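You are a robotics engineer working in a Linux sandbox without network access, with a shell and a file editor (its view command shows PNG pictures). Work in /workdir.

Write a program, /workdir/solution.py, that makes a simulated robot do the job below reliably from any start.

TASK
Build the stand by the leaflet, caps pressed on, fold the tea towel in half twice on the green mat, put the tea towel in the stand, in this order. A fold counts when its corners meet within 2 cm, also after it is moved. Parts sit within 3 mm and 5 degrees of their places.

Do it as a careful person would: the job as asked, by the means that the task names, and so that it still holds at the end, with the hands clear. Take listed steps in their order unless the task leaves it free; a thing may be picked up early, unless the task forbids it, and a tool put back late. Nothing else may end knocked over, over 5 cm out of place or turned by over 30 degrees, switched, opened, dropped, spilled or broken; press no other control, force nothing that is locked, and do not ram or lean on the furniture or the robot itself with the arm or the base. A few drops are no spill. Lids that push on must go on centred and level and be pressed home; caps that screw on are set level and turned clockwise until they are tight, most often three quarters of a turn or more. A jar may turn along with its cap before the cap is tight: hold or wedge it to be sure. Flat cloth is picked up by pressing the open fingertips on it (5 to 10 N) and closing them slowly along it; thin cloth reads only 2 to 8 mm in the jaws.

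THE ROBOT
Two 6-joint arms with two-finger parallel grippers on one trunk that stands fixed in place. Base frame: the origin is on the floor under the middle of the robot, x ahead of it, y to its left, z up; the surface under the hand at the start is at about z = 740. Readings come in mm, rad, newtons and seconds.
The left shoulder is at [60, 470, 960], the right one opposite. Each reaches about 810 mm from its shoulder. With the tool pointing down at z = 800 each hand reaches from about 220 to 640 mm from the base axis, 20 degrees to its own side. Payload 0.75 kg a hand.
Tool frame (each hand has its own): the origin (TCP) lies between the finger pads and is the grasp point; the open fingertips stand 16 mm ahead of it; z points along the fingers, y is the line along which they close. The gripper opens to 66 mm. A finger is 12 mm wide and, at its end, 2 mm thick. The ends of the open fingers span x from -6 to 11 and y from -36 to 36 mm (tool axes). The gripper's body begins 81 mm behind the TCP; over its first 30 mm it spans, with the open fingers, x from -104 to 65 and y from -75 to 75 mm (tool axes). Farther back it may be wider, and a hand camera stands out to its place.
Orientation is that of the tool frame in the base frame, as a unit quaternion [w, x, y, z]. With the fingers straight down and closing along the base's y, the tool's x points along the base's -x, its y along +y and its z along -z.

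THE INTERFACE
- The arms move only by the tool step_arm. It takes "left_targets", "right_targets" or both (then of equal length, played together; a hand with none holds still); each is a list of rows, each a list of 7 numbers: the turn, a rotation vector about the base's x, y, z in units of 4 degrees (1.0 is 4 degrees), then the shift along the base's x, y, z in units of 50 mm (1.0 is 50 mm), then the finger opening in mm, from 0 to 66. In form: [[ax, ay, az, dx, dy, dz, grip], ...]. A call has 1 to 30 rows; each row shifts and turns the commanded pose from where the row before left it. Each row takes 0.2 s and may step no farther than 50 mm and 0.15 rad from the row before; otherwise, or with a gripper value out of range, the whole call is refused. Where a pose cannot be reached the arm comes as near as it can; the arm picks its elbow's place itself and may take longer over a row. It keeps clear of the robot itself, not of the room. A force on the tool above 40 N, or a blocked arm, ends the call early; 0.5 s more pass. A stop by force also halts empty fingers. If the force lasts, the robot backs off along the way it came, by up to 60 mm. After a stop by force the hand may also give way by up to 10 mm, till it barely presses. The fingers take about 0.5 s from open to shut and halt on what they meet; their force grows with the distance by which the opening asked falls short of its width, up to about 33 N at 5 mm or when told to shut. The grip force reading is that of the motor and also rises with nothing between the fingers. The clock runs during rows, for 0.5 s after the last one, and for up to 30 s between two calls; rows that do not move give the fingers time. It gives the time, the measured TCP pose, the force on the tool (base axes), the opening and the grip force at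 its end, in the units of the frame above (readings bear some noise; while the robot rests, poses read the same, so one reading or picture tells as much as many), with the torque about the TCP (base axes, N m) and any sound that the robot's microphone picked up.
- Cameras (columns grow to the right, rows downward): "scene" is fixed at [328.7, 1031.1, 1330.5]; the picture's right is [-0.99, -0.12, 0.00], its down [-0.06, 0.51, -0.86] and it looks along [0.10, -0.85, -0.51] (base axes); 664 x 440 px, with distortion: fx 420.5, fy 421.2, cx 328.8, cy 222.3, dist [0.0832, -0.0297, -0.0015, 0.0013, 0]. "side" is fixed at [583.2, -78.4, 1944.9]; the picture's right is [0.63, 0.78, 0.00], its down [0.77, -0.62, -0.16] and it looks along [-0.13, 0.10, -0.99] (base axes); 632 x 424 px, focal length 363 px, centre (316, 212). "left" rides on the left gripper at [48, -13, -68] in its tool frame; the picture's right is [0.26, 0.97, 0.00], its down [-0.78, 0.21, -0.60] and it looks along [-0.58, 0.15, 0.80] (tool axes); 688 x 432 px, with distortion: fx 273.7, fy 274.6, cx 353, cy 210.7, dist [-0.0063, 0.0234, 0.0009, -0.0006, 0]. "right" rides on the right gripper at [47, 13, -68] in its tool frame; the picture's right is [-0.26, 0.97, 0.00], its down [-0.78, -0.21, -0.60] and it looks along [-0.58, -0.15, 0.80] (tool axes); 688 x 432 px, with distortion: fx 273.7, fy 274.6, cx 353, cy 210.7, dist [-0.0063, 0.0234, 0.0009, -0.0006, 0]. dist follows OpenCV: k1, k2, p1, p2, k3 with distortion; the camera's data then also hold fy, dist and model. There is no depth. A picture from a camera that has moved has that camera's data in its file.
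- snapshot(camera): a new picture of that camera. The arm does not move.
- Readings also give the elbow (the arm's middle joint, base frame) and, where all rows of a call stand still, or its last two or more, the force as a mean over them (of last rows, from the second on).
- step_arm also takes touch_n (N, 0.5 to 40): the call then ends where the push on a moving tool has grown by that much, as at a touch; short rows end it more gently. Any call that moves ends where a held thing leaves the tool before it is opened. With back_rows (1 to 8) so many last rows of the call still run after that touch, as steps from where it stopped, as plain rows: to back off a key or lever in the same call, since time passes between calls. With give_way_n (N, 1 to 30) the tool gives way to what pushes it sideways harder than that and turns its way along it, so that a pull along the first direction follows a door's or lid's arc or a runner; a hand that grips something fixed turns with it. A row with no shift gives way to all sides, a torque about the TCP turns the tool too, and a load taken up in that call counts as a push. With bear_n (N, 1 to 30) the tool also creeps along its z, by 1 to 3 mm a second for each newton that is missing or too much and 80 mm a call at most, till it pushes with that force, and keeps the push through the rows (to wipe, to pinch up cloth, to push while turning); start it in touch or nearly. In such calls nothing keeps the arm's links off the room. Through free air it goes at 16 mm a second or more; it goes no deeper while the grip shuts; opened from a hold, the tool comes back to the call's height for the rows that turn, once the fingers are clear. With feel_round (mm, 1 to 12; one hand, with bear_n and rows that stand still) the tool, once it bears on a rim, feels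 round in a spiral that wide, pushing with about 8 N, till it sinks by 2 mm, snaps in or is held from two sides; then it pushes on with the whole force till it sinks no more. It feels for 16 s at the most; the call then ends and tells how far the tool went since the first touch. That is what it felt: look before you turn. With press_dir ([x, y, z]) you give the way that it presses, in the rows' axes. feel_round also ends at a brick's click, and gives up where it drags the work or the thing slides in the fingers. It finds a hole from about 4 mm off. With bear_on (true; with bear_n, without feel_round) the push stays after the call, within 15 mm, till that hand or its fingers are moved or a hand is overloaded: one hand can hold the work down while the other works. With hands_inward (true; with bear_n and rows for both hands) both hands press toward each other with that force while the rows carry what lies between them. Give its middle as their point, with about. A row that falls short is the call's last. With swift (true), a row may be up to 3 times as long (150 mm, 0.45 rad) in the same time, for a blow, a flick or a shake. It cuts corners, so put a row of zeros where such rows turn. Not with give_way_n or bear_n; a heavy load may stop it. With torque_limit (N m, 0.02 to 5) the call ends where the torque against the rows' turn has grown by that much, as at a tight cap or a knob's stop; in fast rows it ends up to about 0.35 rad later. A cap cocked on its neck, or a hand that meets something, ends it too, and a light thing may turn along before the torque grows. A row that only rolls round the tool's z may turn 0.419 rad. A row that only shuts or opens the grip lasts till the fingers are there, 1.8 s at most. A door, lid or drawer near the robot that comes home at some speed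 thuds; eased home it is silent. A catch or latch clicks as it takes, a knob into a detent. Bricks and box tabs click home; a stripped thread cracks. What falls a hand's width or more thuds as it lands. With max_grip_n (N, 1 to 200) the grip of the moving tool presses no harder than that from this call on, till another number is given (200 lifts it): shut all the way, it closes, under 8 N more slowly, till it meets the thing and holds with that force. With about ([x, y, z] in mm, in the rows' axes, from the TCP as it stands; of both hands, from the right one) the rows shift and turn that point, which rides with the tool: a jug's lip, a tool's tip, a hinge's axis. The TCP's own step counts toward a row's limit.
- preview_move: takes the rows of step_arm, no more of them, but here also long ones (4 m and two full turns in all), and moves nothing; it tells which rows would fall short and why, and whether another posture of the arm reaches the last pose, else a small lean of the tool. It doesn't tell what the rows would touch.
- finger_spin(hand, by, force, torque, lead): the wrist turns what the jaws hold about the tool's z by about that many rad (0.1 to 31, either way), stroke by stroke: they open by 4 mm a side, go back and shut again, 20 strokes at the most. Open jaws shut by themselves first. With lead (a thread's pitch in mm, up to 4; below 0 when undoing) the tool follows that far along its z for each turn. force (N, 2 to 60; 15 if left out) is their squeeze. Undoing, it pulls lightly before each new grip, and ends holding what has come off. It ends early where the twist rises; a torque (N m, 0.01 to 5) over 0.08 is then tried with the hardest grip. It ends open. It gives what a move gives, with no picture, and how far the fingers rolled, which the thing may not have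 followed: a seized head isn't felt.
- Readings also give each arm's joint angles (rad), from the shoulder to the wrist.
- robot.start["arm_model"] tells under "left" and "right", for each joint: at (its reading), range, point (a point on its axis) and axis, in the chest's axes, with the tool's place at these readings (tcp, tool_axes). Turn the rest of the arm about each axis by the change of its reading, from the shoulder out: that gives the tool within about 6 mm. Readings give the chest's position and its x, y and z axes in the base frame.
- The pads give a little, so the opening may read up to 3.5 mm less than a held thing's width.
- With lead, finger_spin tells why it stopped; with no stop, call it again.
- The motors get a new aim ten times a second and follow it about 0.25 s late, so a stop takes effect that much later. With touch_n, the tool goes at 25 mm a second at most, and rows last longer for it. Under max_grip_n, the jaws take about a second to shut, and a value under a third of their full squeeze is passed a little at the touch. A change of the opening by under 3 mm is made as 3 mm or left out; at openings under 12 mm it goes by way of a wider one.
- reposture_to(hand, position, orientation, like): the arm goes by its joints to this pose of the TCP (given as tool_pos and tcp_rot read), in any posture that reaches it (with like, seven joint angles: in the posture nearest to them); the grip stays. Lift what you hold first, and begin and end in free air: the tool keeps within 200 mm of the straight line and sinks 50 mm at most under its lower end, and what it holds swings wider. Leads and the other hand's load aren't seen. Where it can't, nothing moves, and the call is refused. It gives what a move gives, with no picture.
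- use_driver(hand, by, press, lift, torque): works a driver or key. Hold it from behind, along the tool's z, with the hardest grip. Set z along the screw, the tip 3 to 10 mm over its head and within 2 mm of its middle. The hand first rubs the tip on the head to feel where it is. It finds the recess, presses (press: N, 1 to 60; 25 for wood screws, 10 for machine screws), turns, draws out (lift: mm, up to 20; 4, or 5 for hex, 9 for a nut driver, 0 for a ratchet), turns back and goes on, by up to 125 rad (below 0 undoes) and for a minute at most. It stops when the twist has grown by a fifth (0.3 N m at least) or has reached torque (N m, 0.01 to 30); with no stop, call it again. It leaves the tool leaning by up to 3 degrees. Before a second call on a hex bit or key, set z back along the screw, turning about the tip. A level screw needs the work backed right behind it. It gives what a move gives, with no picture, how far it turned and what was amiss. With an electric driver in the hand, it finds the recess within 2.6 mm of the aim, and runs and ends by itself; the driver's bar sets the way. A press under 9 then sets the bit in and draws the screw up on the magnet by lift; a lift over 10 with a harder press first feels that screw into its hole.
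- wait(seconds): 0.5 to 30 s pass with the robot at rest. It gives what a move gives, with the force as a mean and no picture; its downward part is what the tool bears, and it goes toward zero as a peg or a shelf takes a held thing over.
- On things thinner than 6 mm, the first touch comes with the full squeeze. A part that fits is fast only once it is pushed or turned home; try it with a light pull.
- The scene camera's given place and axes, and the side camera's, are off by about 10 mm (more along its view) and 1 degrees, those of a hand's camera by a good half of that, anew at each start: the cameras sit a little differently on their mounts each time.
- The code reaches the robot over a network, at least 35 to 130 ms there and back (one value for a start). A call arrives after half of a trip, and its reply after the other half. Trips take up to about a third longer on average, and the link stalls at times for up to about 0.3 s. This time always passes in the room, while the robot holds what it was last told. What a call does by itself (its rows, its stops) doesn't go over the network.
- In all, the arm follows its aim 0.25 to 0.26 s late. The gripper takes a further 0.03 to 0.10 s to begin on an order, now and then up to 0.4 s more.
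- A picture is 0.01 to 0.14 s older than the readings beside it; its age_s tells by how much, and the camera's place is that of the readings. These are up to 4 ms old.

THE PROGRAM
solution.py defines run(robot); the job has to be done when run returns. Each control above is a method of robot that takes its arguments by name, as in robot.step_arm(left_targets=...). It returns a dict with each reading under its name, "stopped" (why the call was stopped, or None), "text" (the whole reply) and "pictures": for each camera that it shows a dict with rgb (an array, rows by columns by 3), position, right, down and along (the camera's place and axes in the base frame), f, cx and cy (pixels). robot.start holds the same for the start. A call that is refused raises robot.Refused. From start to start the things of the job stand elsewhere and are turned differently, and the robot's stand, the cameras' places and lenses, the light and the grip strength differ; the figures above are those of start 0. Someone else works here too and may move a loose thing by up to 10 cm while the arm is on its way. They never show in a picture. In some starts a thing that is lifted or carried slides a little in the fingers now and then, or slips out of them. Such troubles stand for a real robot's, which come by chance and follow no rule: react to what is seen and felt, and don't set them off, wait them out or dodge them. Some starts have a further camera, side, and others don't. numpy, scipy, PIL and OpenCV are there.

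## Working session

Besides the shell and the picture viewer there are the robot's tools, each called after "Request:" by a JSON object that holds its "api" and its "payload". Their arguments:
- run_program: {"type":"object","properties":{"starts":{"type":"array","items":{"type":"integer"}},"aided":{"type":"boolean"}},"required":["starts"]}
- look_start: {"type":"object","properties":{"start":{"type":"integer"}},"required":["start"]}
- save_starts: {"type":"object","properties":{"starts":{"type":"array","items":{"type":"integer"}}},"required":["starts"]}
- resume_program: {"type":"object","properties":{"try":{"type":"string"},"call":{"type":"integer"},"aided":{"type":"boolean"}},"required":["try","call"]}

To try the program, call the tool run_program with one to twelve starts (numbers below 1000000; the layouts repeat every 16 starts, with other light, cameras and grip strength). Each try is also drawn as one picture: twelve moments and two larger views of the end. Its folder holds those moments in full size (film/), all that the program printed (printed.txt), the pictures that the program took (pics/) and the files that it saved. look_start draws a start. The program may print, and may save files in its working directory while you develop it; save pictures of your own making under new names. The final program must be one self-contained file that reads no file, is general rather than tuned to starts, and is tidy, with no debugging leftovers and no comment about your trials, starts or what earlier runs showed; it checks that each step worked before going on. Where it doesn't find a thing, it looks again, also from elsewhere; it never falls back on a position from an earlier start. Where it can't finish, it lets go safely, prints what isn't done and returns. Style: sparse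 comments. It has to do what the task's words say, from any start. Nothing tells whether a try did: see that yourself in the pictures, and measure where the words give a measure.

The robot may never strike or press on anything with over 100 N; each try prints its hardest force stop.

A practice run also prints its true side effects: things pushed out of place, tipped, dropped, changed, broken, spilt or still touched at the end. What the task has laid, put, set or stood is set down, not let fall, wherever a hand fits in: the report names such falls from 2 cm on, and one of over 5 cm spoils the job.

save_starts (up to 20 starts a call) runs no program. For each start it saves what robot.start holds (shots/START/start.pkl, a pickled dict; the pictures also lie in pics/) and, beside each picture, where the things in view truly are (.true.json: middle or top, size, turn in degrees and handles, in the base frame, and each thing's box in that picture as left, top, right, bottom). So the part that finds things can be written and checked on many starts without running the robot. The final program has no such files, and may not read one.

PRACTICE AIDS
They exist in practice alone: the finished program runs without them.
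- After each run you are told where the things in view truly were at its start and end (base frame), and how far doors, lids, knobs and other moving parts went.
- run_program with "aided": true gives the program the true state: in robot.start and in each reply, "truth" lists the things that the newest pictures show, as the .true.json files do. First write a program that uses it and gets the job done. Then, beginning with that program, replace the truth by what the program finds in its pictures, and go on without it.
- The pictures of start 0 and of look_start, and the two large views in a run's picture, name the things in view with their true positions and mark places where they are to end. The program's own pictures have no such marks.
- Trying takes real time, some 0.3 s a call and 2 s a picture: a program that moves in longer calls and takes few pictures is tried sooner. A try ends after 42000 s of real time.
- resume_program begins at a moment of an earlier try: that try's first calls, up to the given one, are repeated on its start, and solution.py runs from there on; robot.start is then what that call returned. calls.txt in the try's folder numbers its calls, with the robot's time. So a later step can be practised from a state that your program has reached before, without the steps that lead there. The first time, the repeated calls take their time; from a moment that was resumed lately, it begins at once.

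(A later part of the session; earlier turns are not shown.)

```bash
cd /workdir; cat src/i_run.py; cat dev/e50.py; cat dev/e51.py; cat dev/devtools.py
```

```text
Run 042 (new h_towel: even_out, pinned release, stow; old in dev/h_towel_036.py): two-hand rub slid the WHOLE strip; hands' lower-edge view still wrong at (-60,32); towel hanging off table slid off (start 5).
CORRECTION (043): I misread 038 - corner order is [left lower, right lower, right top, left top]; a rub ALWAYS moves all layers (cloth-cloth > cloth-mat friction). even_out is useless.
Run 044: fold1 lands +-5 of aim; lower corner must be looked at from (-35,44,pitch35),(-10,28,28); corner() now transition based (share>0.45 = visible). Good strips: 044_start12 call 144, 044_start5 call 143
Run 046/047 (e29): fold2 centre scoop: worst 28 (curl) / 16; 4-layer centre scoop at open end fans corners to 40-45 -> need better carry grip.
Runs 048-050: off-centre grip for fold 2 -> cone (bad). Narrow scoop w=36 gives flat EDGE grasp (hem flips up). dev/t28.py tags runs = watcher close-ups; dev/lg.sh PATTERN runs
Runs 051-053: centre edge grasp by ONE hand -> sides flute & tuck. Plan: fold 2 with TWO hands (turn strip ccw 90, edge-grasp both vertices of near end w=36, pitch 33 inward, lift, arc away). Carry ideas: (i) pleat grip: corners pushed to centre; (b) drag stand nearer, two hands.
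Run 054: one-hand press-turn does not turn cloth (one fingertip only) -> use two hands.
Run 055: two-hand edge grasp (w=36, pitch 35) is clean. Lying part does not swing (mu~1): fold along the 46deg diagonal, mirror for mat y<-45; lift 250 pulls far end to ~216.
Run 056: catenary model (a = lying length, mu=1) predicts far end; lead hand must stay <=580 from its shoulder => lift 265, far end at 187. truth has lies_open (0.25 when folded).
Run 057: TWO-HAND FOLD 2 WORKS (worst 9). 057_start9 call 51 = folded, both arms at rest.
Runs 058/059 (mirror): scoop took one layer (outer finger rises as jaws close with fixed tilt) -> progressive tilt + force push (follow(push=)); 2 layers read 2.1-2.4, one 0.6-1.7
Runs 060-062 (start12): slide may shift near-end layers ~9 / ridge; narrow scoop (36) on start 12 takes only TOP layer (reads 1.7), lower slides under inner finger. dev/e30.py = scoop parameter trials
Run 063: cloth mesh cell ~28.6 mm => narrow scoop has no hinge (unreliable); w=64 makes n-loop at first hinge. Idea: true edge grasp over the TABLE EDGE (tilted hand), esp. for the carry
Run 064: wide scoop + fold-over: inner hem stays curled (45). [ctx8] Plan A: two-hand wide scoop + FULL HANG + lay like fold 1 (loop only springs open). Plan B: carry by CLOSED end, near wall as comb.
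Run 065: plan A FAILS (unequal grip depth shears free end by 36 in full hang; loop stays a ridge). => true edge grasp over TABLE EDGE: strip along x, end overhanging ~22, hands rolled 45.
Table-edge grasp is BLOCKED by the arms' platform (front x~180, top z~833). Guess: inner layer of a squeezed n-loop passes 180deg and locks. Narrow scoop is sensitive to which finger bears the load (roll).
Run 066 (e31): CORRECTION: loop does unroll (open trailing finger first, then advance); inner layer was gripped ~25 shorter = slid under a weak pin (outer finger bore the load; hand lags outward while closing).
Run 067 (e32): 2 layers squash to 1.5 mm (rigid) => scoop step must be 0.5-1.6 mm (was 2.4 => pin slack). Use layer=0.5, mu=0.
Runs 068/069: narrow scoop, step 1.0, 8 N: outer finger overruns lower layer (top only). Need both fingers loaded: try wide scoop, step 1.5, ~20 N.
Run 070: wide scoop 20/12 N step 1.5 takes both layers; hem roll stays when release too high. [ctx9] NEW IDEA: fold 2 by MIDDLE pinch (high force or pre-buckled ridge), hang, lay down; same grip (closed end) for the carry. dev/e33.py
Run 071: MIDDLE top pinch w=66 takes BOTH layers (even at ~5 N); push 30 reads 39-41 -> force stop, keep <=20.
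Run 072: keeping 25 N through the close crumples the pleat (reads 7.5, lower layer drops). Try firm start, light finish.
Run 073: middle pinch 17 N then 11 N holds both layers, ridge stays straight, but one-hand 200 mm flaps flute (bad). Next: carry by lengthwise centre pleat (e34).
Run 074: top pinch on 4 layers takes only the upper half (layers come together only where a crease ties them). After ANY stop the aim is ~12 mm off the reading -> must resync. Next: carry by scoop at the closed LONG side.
Run 075: closed-long-side scoop (w64, layer .7, 14 N) takes 4 layers 3/3, but in the hang the lower half's open end curls under (50). Ideas: closed END grip + comb over the price board toward robot; or corners in hand.
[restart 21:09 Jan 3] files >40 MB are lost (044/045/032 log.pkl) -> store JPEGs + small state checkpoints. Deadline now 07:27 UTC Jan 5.


# ---------------------------------------------------------------- the whole job

class Job(Folder):
    def steps(self):
        steps = [('calibrating the hands', self.prepare), ('clearing the base', self.clear_base), ('making room', self.make_room)]
        steps += [(f'part {count + 1} of the stand', functools.partial(self.add, count)) for count in range(len(LEAFLET))]
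        steps += [(f'cap {count + 1}', functools.partial(self.add_cap, seat)) for count, seat in enumerate(CAP_SEATS)]
        return steps + [('the first fold', self.fold_lengthwise), ('the second fold', self.fold_across),
                        ('smoothing the hem', self.smooth), ('matching the corners', self.match_corners),
                        ('putting the towel in the stand', self.stow), ('laying it flat there', self.tidy)]

    def make_room(self):
        self.square_towel(22)
        self.free_hands()

    def attempt(self, step):
        """Runs a step; returns what went wrong, if anything did."""
        try:
            step()
        except (Trouble, self.robot.Refused) as trouble:
            say('TROUBLE', self.calls, trouble, '|', *[f.name for f in traceback.extract_tb(trouble.__traceback__)[1:]]); peek(self, 'trouble')  #dev
            return trouble
        return None

    def work(self, steps):
        for done, (name, step) in enumerate(steps):
            for self.troubled in (False, True, True, True):
                trouble = self.attempt(step)
                if trouble is None:
                    break
                self.slats, self.caps = [], []
                self.attempt(self.free_hands)
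            else:
                print(f'Stopped at {name}: {trouble}. Not done: {", ".join(name for name, _ in steps[done:])}.')
                return
            checkpoint(self, name)  #dev


def run(robot):
    job = Job(robot)
    job.work(job.steps())
def run(robot):
    try:
        job = Job(robot)
        job.work(job.steps())
        say('END', job.calls, job.clock)
    except Exception:
        say(traceback.format_exc())
VARIANTS = {0: dict(release=(-1, 23, 0), pat=8), 1: dict(release=(-1, 27, 0), pat=14)}
def run(robot):
    try:
        P.update(VARIANTS.get(start_number() // 16 % len(VARIANTS), {}))
        job = Job(robot)
        steps = job.steps()
        job.work(steps[:1] + [('s', job.survey_stand)] + steps[2:3] + steps[14:-2])
    except Exception:
        say(traceback.format_exc())
def watch(rig, arm, target, heading, distance, tilt):
    rig.travel(arm, view_pose(arm, target, heading, distance, 10, tilt), opening=66)
    rig.watcher = arm.name

def peek(rig, tag, cams=('scene',)):
    cams = ([rig.watcher] if getattr(rig, 'watcher', None) else []) + list(cams)
    for c in cams:
        r = rig.robot.snapshot(camera=c); rig.calls += 1
        keep('peek', tag, c, packed(r['pictures'][c]['rgb']))
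    rig.truth = r.get('truth')
    for t in rig.truth or []:
        if t['name'] == 'tea towel':
            c = np.array(t['own_corners'])
            f = lambda v: str(np.round(v).astype(int).tolist()).replace(' ', '')
            say('PEEK', rig.calls, tag, f(c), 'gaps', f(c[3] - c[0]), f(c[2] - c[1]), *(['second', f(c[0] - c[1]), f(c[3] - c[2]), 'worst', round(max(norm(a - b) for a in c for b in c))] if norm(c[0] - c[1]) < 100 else []))
            return np.array(t['own_corners'])

def run_number():
    import os
    return int(os.path.basename(os.getcwd()).split('_')[0])

def start_number():
    import os
    return int(os.path.basename(os.getcwd()).split('start')[1].split('_')[0])

def checkpoint(job, tag):
    state = {k: v for k, v in vars(job).items() if k not in ('robot', 'reply', 'left', 'right', 'arms', 'built', 'slats', 'truth')}
    state.update(built=len(job.built), left=vars(job.left), right=vars(job.right))
    pickle.dump(state, open(f'state_{job.calls}.pkl', 'wb')); say('CHECKPOINT', tag, job.calls, 't', job.clock)

def restored(cls, robot, run, call):
    class R:
        start = pickle.load(open(f'/workdir/shots/{start_number() % 16}/start.pkl', 'rb'))
    job = cls(R); job.robot = robot
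    state = pickle.load(open(f'/workdir/runs/{run:03d}_start{start_number()}/state_{call}.pkl', 'rb'))
    for arm in job.arms: vars(arm).update(state.pop(arm.name))
    vars(job).update(state); job.built = LEAFLET[:job.built]
    return job
```

```bash
cd /workdir && cat src/a_geom.py src/b_arm.py src/f_hand.py
```

```text
"""Builds the tea towel stand, folds the towel twice and lays it in the stand.

Lengths are in mm. Poses are 4 x 4 matrices in the base frame.
"""
import contextlib
import copy
import functools
import itertools
import re

import cv2
import numpy as np
from scipy.optimize import least_squares
from scipy.spatial.transform import Rotation

import pickle, time, traceback  #dev
LOG = open('log.txt', 'w') if __name__ != 'sol' else None  #dev
KEPT = []  #dev
def say(*a):  #dev
    with np.printoptions(precision=2, suppress=True, linewidth=250):  #dev
        print(*[round(x, 2) if isinstance(x, float) else x for x in a], file=LOG, flush=True)  #dev
def packed(rgb):  #dev
    return cv2.imencode('.jpg', np.ascontiguousarray(rgb[..., ::-1]), [cv2.IMWRITE_JPEG_QUALITY, 95, cv2.IMWRITE_JPEG_SAMPLING_FACTOR, 0x111111])[1]  #dev
def keep(*a):  #dev
    if LOG:  #dev
        with open('log.pkl', 'ab') as f:  #dev
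            pickle.dump(a, f)  #dev

TABLE = 740.0
UP = np.array([0.0, 0.0, 1.0])
rad, deg, norm = np.radians, np.degrees, np.linalg.norm


class Trouble(Exception):
    """A step that did not work."""


# ---------------------------------------------------------------- geometry

def rx(a):
    c, s = np.cos(a), np.sin(a)
    return np.array([[1, 0, 0], [0, c, -s], [0, s, c]])


def ry(a):
    c, s = np.cos(a), np.sin(a)
    return np.array([[c, 0, s], [0, 1, 0], [-s, 0, c]])


def rz(a):
    c, s = np.cos(a), np.sin(a)
    return np.array([[c, -s, 0], [s, c, 0], [0, 0, 1]])


def spin(vector):
    return cv2.Rodrigues(np.asarray(vector, float))[0]


def turn_of(matrix):
    return Rotation.from_matrix(matrix[:3, :3]).as_rotvec()


def frame(position=(0, 0, 0), axes=np.eye(3)):
    pose = np.eye(4)
    pose[:3, :3], pose[:3, 3] = axes, position
    return pose


def inverse(pose):
    return frame(-pose[:3, :3].T @ pose[:3, 3], pose[:3, :3].T)


def apply(pose, points):
    return np.asarray(points, float) @ pose[:3, :3].T + pose[:3, 3]


def shifted(pose, by):
    return frame(pose[:3, 3] + by, pose[:3, :3])


def raised(pose, by):
    return shifted(pose, by * UP)


def blend(a, b, share):
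    axes = spin(share * turn_of(b @ inverse(a))) @ a[:3, :3]
    return frame(a[:3, 3] + share * (b[:3, 3] - a[:3, 3]), axes)


def unit(vector):
    return vector / max(norm(vector), 1e-9)


def wrap(angle, period=2 * np.pi):
    return (angle + period / 2) % period - period / 2


def bearing(vector):
    return np.arctan2(vector[1], vector[0])


def toward(angle):
    return np.array([np.cos(angle), np.sin(angle), 0.0])


def at_height(point, z):
    return np.array([point[0], point[1], z])


def tool_pose(position, heading, pitch=0.0, roll=0.0):
    """Fingers down; the hand camera looks along heading, and pitch leans the fingers that way."""
    return frame(position, rz(heading) @ rx(roll) @ ry(np.pi - pitch))


def heading_of(pose):
    return bearing(pose[:3, 1]) - np.pi / 2


# ---------------------------------------------------------------- arms

UPPER_ARM, FOREARM, HAND = np.array([59.6, 0.0, 300.0]), 300.0, 199.8
TIP = 16.0
OPEN = 66.0
SIDEWAYS = [0, 3, 5]
JOINT_LOW = np.array([-2.0, -1.6, 0.45, -2.6, 0.15, -2.9])
JOINT_HIGH = np.array([2.0, 1.17, 2.95, 2.6, 2.1, 2.9])
FRICTION, LOAD_FRICTION = rad([0.33, 0.1, 0.38, 0.15, 0.1, 0.2]), rad([0, 0.08, 0, 0, 0, 0])
SAG = rad([0.0, 0.13, 0.085, 0.0, 0.0, 0.0])
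GIVE = rad([0.25, 0.25, 0.25, 0.8, 0.6, 0.8])


class Arm:
    """Kinematics, calibration and friction state of one arm."""

    def __init__(self, name, start):
        self.name = name
        self.side = 1 if name == 'left' else -1
        self.shoulder = np.array(start['arm_model'][name]['point'][1]) + start['chest position']
        self.errors = np.zeros(16)
        self.tint = np.ones(3, np.float32)
        self.grip, self.taken = OPEN, None
        self.update(start)
        self.aim, self.steps = self.read.copy(), 0
        self.slack = np.zeros(6)
        self.goal = self.pose
        self.mount = inverse(self.fk(self.read)) @ camera_pose(start['pictures'][name])

    def update(self, reply):
        w, x, y, z = reply[self.name + '_tcp_rot']
        axes = Rotation.from_quat([x, y, z, w]).as_matrix()
        self.read = self.ik(frame(reply[self.name + '_tool_pos'], axes))
        self.opening = reply[self.name + '_grip_width']
        self.force = np.array(reply[self.name + '_contact_force'])

    def fk(self, q):
        upper = rz(q[0]) @ ry(q[1])
        fore = upper @ ry(q[2])
        axes = fore @ rz(q[3]) @ ry(q[4]) @ rz(q[5])
        return frame(self.shoulder + upper @ UPPER_ARM + FOREARM * fore[:, 2] + HAND * axes[:, 2], axes)

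    def ik(self, pose):
        wrist = pose[:3, 3] - HAND * pose[:3, 2] - self.shoulder
        upper, crook = norm(UPPER_ARM), np.arctan2(UPPER_ARM[0], UPPER_ARM[2])
        bend = np.arccos(np.clip((wrist @ wrist - upper ** 2 - FOREARM ** 2) / (2 * upper * FOREARM), -1, 1))
        waist = bearing(wrist)
        lift = (np.arctan2(norm(wrist[:2]), wrist[2]) - crook
                - np.arctan2(FOREARM * np.sin(bend), upper + FOREARM * np.cos(bend)))
        rest = (rz(waist) @ ry(lift + bend + crook)).T @ pose[:3, :3]
        return np.array([waist, lift, bend + crook, bearing(rest[:, 2]),
                         np.arccos(np.clip(rest[2, 2], -1, 1)), np.arctan2(rest[2, 1], -rest[2, 0])])

    def margin(self, pose):
        """How far the nearest joint is from its limit at this pose; below zero it is out of reach."""
        q = self.ik(pose)
        return min((q - JOINT_LOW).min(), (JOINT_HIGH - q).min())

    @staticmethod
    def load(q):
        """Rough gravity torque on each joint, N m."""
        fore = ry(q[1] + q[2])
        hand = fore @ rz(q[3]) @ ry(q[4])
        lever = np.cross(hand[:, 2], -0.7 * UP)
        elbow = lever[1] + 4.1 * fore[0, 2]
        shoulder = elbow + 0.024 * (ry(q[1]) @ UPPER_ARM)[0]
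        return np.array([0.0, shoulder, elbow, lever @ fore[:, 2], lever @ hand[:, 1], 0.0])

    def offsets(self, q, errors=None):
        errors = self.errors if errors is None else errors
        flex = np.r_[0, errors[12:16], 0] * (self.load(q) - [0, 8, 4, 0, 0, 0])
        return rad(errors[:6] + flex)

    def true_camera(self, q, errors=None):
        errors = self.errors if errors is None else errors
        mount = frame(self.mount[:3, 3] + errors[6:9], spin(rad(errors[9:12])) @ self.mount[:3, :3])
        return self.fk(q + self.offsets(q, errors)) @ mount

    @property
    def pose(self):
        return self.fk(self.read + self.offsets(self.read))

    def reading_for(self, pose):
        q = self.ik(pose)
        return q - self.offsets(q)

    def lag(self, q, slack):
        """How far the joints rest from their aim after moving in the directions slack (-1 to 1)."""
        load = self.load(q)
        return SAG * load - slack * (FRICTION + LOAD_FRICTION * np.abs(load))

    def torques(self, q, force):
        """The joint torques, in N m, with which the fingertips exert a force."""
        tip = apply(self.fk(q), TIP * UP)
        return np.array([(apply(self.fk(q + 1e-3 * joint), TIP * UP) - tip) @ force for joint in np.eye(6)])

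    def natural_heading(self, point):
        return bearing(point - self.shoulder)


def camera_pose(picture):
    axes = np.array([picture['right'], picture['down'], picture['along']], float).T
    return frame(picture['position'], Rotation.from_matrix(axes).as_matrix())


class Rig:
    """Moves the arms to true poses and takes pictures."""

    def __init__(self, robot):
        self.robot = robot
        self.left, self.right = Arm('left', robot.start), Arm('right', robot.start)
        self.arms = (self.left, self.right)
        self.snaps = 0
        self.clock = 0.0  #dev
        self.calls = 0  #dev
        self.truth = robot.start.get('truth')  #dev

    def note(self, reply):
        for arm in self.arms:
            arm.update(reply)
        self.snaps += bool(re.search(r'heard:.*snap', reply['text']))
        self.clock = reply['clock']  #dev
        self.calls += 1  #dev
        self.reply = reply  #dev
        for line in reply['text'].split('\n'):  #dev
            if 'sound' in line.lower() or 'heard' in line.lower(): say('   SOUND', self.calls, line)  #dev
        return reply

    def aim_at(self, arm, q):
        """Gives the arm an absolute aim: steps let its aim drift, and after a stop it is not known."""
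        aim = arm.fk(q)
        x, y, z, w = Rotation.from_matrix(aim[:3, :3]).as_quat()
        self.note(self.robot.reposture_to(hand=arm.name, position=aim[:3, 3].tolist(), orientation=[w, x, y, z]))
        arm.aim, arm.steps = q, 0

    def resync(self, arm, pose):
        q = arm.reading_for(pose)
        arm.goal, arm.slack = pose, np.clip((q - arm.read) / rad(0.3), -1, 1)
        self.aim_at(arm, q - arm.lag(q, arm.slack))

    def send(self, aims, grips=None, **options):
        """Plays joint aims, {arm: [q, ...]}, ramping to any new grips; returns why it was stopped, if it was."""
        count, first = len(next(iter(aims.values()))), 0
        widths = {arm: np.linspace(arm.grip, (grips or {}).get(arm, arm.grip), count + 1)[1:] for arm in aims}
        while first < count:
            rows, part = {}, slice(first, first + 30)
            for arm, path in aims.items():
                poses = [arm.fk(q) for q in [arm.aim] + path[part]]
                rows[arm.name + '_targets'] = [
                    [*(deg(turn_of(b @ inverse(a))) / 4).tolist(), *((b - a)[:3, 3] / 50).tolist(), float(width)]
                    for a, b, width in zip(poses, poses[1:], widths[arm][part])]
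                arm.aim, arm.grip, arm.steps = path[part][-1], widths[arm][part][-1], arm.steps + 1
            reply = self.note(self.robot.step_arm(**rows, **options))
            keep('step', self.calls, [(a.name, a.aim.copy(), a.read.copy(), a.force, np.array(reply[a.name + '_moment']), reply.get(a.name + '_mean force'), a.slack.copy()) for a in aims])  #dev
            stopped = reply['stopped'] or ('out of reach' if 'out of reach' in reply['text'] else None)
            if stopped: say('   STOP', stopped, [l for l in reply['text'].split('\n') if 'reach' in l])  #dev
            slip = re.search(r'row (\d+).*left the tool', stopped or '')
            if slip and grips:
                # Cloth that shifts between moving jaws counts as lost.
                first += int(slip[1])
                for arm in aims:
                    arm.grip = widths[arm][first - 1]
                    self.aim_at(arm, aims[arm][first - 1])
            elif stopped:
                for arm in aims:
                    self.resync(arm, arm.pose)
                return stopped
            else:
                first += 30
        return None

    @staticmethod
    def eased(paths, speed):
        """The places on the paths, counted in poses, of rows that ease in and out."""
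        spans = np.max([[max(norm((b - a)[:3, 3]), 270 * norm(turn_of(b @ inverse(a))), 1e-3)
                         for a, b in zip(path, path[1:])] for path in paths], axis=0)
        marks, steps = np.r_[0, np.cumsum(spans)], []
        while sum(steps) < marks[-1]:
            steps.insert(0, min(0.2 * speed, 6.0 * 2 ** min(len(steps), 4)))
        if len(steps) > 3:
            steps = [steps[0] / 2] + steps
        return np.interp(np.cumsum(steps) / sum(steps) * marks[-1], marks, np.arange(len(marks)))

    def follow(self, paths, speed=180.0, pressing=False, push=None, **options):
        """Moves along {arm: [pose, ...]} together, at no speed a row to each pose.

        push is {arm: the force to exert, one for all poses or one for each}.
        """
        paths = {arm: [arm.goal] + path for arm, path in paths.items()}
        count = len(next(iter(paths.values())))
        places = self.eased(paths.values(), speed) if speed else range(1, count)
        aims, slacks = {}, {}
        for arm, path in paths.items():
            aims[arm] = []
            last, slack = arm.reading_for(path[0]), arm.slack
            for place in places:
                k = min(int(place), count - 2)
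                pose = blend(path[k], path[k + 1], place - k)
                q = arm.reading_for(pose)
                if arm.margin(pose) < min(-0.06, arm.margin(path[0]) - 0.01) or abs(q[5] - last[5]) > 1:
                    raise Trouble(f'the {arm.name} arm cannot reach {pose[:3, 3].round()}')
                torque = arm.torques(q, np.resize(push[arm], (count - 1, 3))[min(int(np.ceil(place)), count - 1) - 1]) if push else np.zeros(6)
                slack = np.clip(slack + (q - last) / rad(0.1), -1, 1)
                slack[1:3] = np.where(np.abs(torque) > 0.3, np.sign(torque), slack)[1:3]
                if pressing:
                    slack[1] = max(slack[1], 0.3)
                last = q
                aims[arm].append(q + GIVE * torque - arm.lag(q, slack))
            slacks[arm] = slack
        aims = self.within_limits(aims)
        for arm, path in paths.items():
            arm.goal, arm.slack = path[-1], slacks[arm]
        return self.send(aims, **options)

    @staticmethod
    def within_limits(aims):
        """Splits the rows that would step too far."""
        out = {arm: [] for arm in aims}
        for row in zip(*aims.values()):
            lasts = [out[arm][-1] if out[arm] else arm.aim for arm in aims]
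            pairs = [(arm.fk(a), arm.fk(b)) for arm, a, b in zip(aims, lasts, row)]
            parts = int(max(max(norm((b - a)[:3, 3]) / 47, norm(turn_of(b @ inverse(a))) / 0.143) for a, b in pairs)) + 1
            for arm, a, b in zip(aims, lasts, row):
                out[arm] += [a + (b - a) * (k + 1) / parts for k in range(parts)]
        return out

    def move(self, arm, *poses, speed=180.0):
        """A free move; a wide turn of the wrist goes the way that its joint allows."""
        if arm.steps > 10 and arm.goal[2, 3] > TABLE + 120:
            with contextlib.suppress(self.robot.Refused):
                self.aim_at(arm, arm.aim)
        path = [arm.goal]
        for pose in poses:
            start, roll = path[-1], (arm.ik(path[-1])[5], arm.ik(pose)[5])
            if abs(roll[1] - roll[0]) > 1.5:
                for share in (0.25, 0.5, 0.75):
                    fingers = unit(start[:3, 2] + share * (pose[:3, 2] - start[:3, 2]))
                    axes = spin(np.cross(start[:3, 2], fingers)) @ start[:3, :3]
                    q = arm.ik(frame(blend(start, pose, share)[:3, 3], axes))
                    path.append(arm.fk(np.r_[q[:5], roll[0] + share * (roll[1] - roll[0])]))
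            path.append(pose)
        self.move_together({arm: path[1:]}, speed)

    def move_together(self, paths, speed=180.0, **options):
        stopped = self.follow(paths, speed, **options)
        if stopped:
            raise Trouble(f'a move was stopped: {stopped}')

    def settle(self, *arms, within=1.0, tries=5):
        """Works off what friction left of the way to the goal."""
        for _ in range(tries):
            aims = {}
            for arm in arms:
                miss = arm.goal @ inverse(arm.pose)
                if max(norm((arm.goal - arm.pose)[:3, 3]), 130 * norm(turn_of(miss))) < within:
                    continue
                q = arm.reading_for(arm.goal)
                due = np.abs(q - arm.read) > within * rad([0.055, 0.055, 0.08, 0.15, 0.15, 0.2])
                way = np.sign(q - arm.read)
                onward = due & (way * arm.slack > 0.99)
                arm.slack = np.where(due, way, arm.slack)
                aim = np.where(onward, arm.aim + q - arm.read, np.where(due, q - arm.lag(q, 0.85 * arm.slack), arm.aim))
                aims[arm] = [(arm.aim + aim) / 2, aim]
            if not aims or self.send(aims):
                break
            say('      settle', *[np.r_[(a.goal - a.pose)[:3, 3], deg(turn_of(a.goal @ inverse(a.pose)))] for a in aims])  #dev

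    def home_in(self, arm, pose, within=0.35, tries=14):
        """Comes down onto pose again and again, each time with only the joints that are still off."""
        want = arm.reading_for(pose)
        out, radius = toward(want[0]), norm((pose[:3, 3] - arm.shoulder)[:2])
        away = rad([0.6, -1.2, -1.3, 0.8, 2.5, 1.0])
        lag, back = arm.lag(want, -np.sign(away)), arm.lag(want, np.sign(away))
        moving, count, still = np.ones(6, bool), np.zeros(6), arm.aim
        for attempt in range(tries):
            rows = [want + away - back] * 2 + [want + share * away - lag for share in (0.5, 0.15, 0)]
            if self.send({arm: [np.where(moving, row, still) for row in rows]}):
                raise Trouble('the hand was stopped above the stand')
            count += moving
            lag += moving * (arm.read - arm.aim - lag) / np.minimum(count, 3)
            still = arm.aim.copy()
            still[SIDEWAYS] = (arm.read - (lag + back) / 2)[SIDEWAYS]
            miss, turn = apply(pose, TIP * UP) - apply(arm.pose, TIP * UP), turn_of(pose @ inverse(arm.pose))[2]
            allowed = within * (1 + 0.08 * attempt)
            swing = miss @ np.cross(UP, out)
            moving[0] = abs(swing) > allowed
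            moving[[1, 2, 4]] = abs(miss @ out) > 1.3 * allowed or abs(miss[2]) > 2
            want[0] = arm.read[0] + moving[0] * swing / radius
            twist = turn - (want[0] - arm.read[0])
            moving[3], moving[5] = False, 130 * abs(twist) > allowed
            want[5] = arm.read[5] - twist
            say('      home', np.array([miss @ out, swing, miss[2], deg(turn)]), moving.astype(int))  #dev
            if not moving.any():
                break
        arm.goal, arm.slack = arm.pose, -np.sign(away)
        arm.slack[SIDEWAYS] = 0
        return still - arm.read

    def jaws(self, arm, opening, rows=1, **options):
        arm.grip = opening
        self.send({arm: [arm.aim] * rows}, **options)
        return arm.opening

    def shoot(self, arm, tag=''):
        reply = self.robot.snapshot(camera=arm.name)
        picture = reply['pictures'][arm.name]
        self.truth = reply.get('truth')  #dev
        shot = Shot(picture, arm)
        say('   shot', self.calls + 1, arm.name, tag, 't', self.clock, arm.pose[:3, 3])  #dev
        self.calls += 1  #dev
        keep('shot', self.calls, tag, arm.name, {**picture, 'rgb': packed(picture['rgb']), 'tint': arm.tint}, arm.errors.copy(), arm.mount, arm.opening, self.truth)  #dev
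        return shot


# ---------------------------------------------------------------- looking, taking and setting down

CAMERA_TURN = rad(14.5)
CLEAR = TABLE + 145


def leaned(arm, pose, pivot=None, margin=0.1):
    """The pose, leaned away from the shoulder about pivot just enough to be in reach."""
    pivot = pose[:3, 3] if pivot is None else pivot
    axis = toward(arm.natural_heading(pivot) - np.pi / 2)
    for angle in rad(np.arange(0, 60, 2.0)):
        option = frame(pivot, spin(axis * angle)) @ shifted(pose, -pivot)
        if arm.margin(option) > margin or arm.ik(option)[4] < JOINT_LOW[4] + margin:
            return option
    return pose


def view_pose(arm, target, heading, distance, slant=9.0, tilt=0.0):
    """The camera faces heading and sees target slant degrees below its picture's top, tilt degrees off the vertical."""
    pose = tool_pose(target, heading - arm.side * CAMERA_TURN)
    sight = rz(heading) @ ry(np.pi - rad(slant)) @ UP
    pose = shifted(pose, -distance * sight - pose[:3, :3] @ arm.mount[:3, 3])
    pose = frame(target, spin(toward(heading - np.pi / 2) * rad(tilt - slant))) @ shifted(pose, -target)
    return leaned(arm, pose, target, 0.15)


def tip_pose(point, heading, pitch=0.0):
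    """The tool with the lowest corner of its fingertips at point."""
    pose = tool_pose(point, heading, pitch)
    return shifted(pose, -pose[:3, :3] @ [8 * np.tanh(pitch * 8), 0, TIP])


def least_pitch(arm, point, heading, margin=0.12, most=40):
    for pitch in rad(np.arange(0, most + 1, 2.5)):
        if arm.margin(tip_pose(point, heading, pitch)) > margin:
            break
    return pitch


def handy(arm, point, heading):
    """heading or its opposite, whichever suits the wrist; it is biased toward the middle of the table."""
    best = arm.natural_heading(point) - 0.25 * arm.side
    return best + wrap(heading - best, np.pi)


class Hands(Rig):
    """Moves that serve every kind of part."""

    def travel(self, arm, *poses, height=CLEAR, opening=None):
        """Goes to the first pose over the given height, and on through the others."""
        start, end = arm.goal, poses[0]
        over = [leaned(arm, raised(pose, height - pose[2, 3]), margin=0.0) for pose in (start, end) if pose[2, 3] < height - 1]
        if opening is not None and start[2, 3] < height - 1:
            self.move(arm, over.pop(0))
        arm.grip = arm.grip if opening is None else opening
        self.move(arm, *over, *poses)

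    def rest(self, arm):
        self.travel(arm, tool_pose(arm.shoulder + [280, 0, 20], 0))

    def look(self, arm, target, heading, distance, slant=9.0, tilt=9.0, tag=''):
        self.travel(arm, view_pose(arm, target, heading, distance, slant, tilt), opening=OPEN if arm.grip else None)
        return self.shoot(arm, tag)

    def grasp(self, arm, pose, opening):
        """Comes down along the fingers and shuts them; returns the width held."""
        back = -pose[:3, 2]
        self.travel(arm, shifted(pose, 45 * back), shifted(pose, 22 * back), opening=opening)
        self.settle(arm, within=2.5, tries=2)
        self.lower(arm, pose)
        arm.taken = pose
        return self.jaws(arm, 0)

    def lower(self, arm, pose):
        """Comes down to pose, the last of the way by the readings."""
        self.move(arm, raised(pose, 5), speed=50)
        for _ in range(2):
            left = arm.pose[2, 3] - pose[2, 3]
            if left > 1.2:
                self.sink(arm, [raised(arm.goal, -min(left - 0.3, 7))], arm.aim - arm.reading_for(arm.goal), 4.0)

    def let_go(self, arm, by=14.0):
        self.jaws(arm, min(arm.opening + by, OPEN))
        arm.taken = None
        self.move(arm, leaned(arm, shifted(arm.goal, -30 * arm.goal[:3, 2]), margin=0.0), speed=100)

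    def free_hands(self):
        """Puts back what the hands hold and takes them out of the way."""
        for arm in sorted(self.arms, key=lambda arm: arm.taken is not None):
            if arm.taken is not None and self.jaws(arm, 0) > 4:
                self.travel(arm, raised(arm.taken, 20))
                self.lower(arm, arm.taken)
            elif arm.grip < 1 < arm.opening:
                self.lay_down(arm)
            if arm.grip < 1:
                self.let_go(arm)
            self.rest(arm)

    def lay_down(self, arm):
        """Lowers held cloth until the fingertips are at the table or touch something, and opens wide."""
        with contextlib.suppress(Trouble):
            self.follow({arm: [leaned(arm, raised(arm.goal, TABLE + TIP + 10 - arm.goal[2, 3]))]}, 40, touch_n=12)
        self.let_go(arm, OPEN)

    def sink(self, arm, poses, bias, step):
        """Goes through poses in short rows, with the offset of the aim that home_in has found."""
        rows = []
        for a, b in zip([arm.goal] + poses, poses):
            count = int(norm((b - a)[:3, 3]) / step) + 1
            rows += [arm.reading_for(blend(a, b, (k + 1) / count)) + bias for k in range(count)]
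        arm.goal = poses[-1]
        return self.send({arm: rows + rows[-1:]})

    def press(self, arm, forces, floor):
        """Pushes straight down with each force in turn, until the tool is down to floor or something snaps in."""
        bias, snaps = arm.aim - arm.reading_for(arm.goal), self.snaps
        for force in forces:
            arm.goal = frame(at_height(arm.goal[:3, 3], arm.pose[2, 3]), arm.goal[:3, :3])
            if arm.goal[2, 3] < floor or self.snaps > snaps:
                break
            q = arm.reading_for(arm.goal)
            aim = q + bias + GIVE * arm.torques(q, -force * UP)
            stopped = self.send({arm: [(arm.aim + aim) / 2, aim, aim]})
            say('   press', force, (arm.pose - arm.goal)[:3, 3], deg(turn_of(arm.pose @ inverse(arm.goal))), arm.force)  #dev
            if stopped:
                break
```

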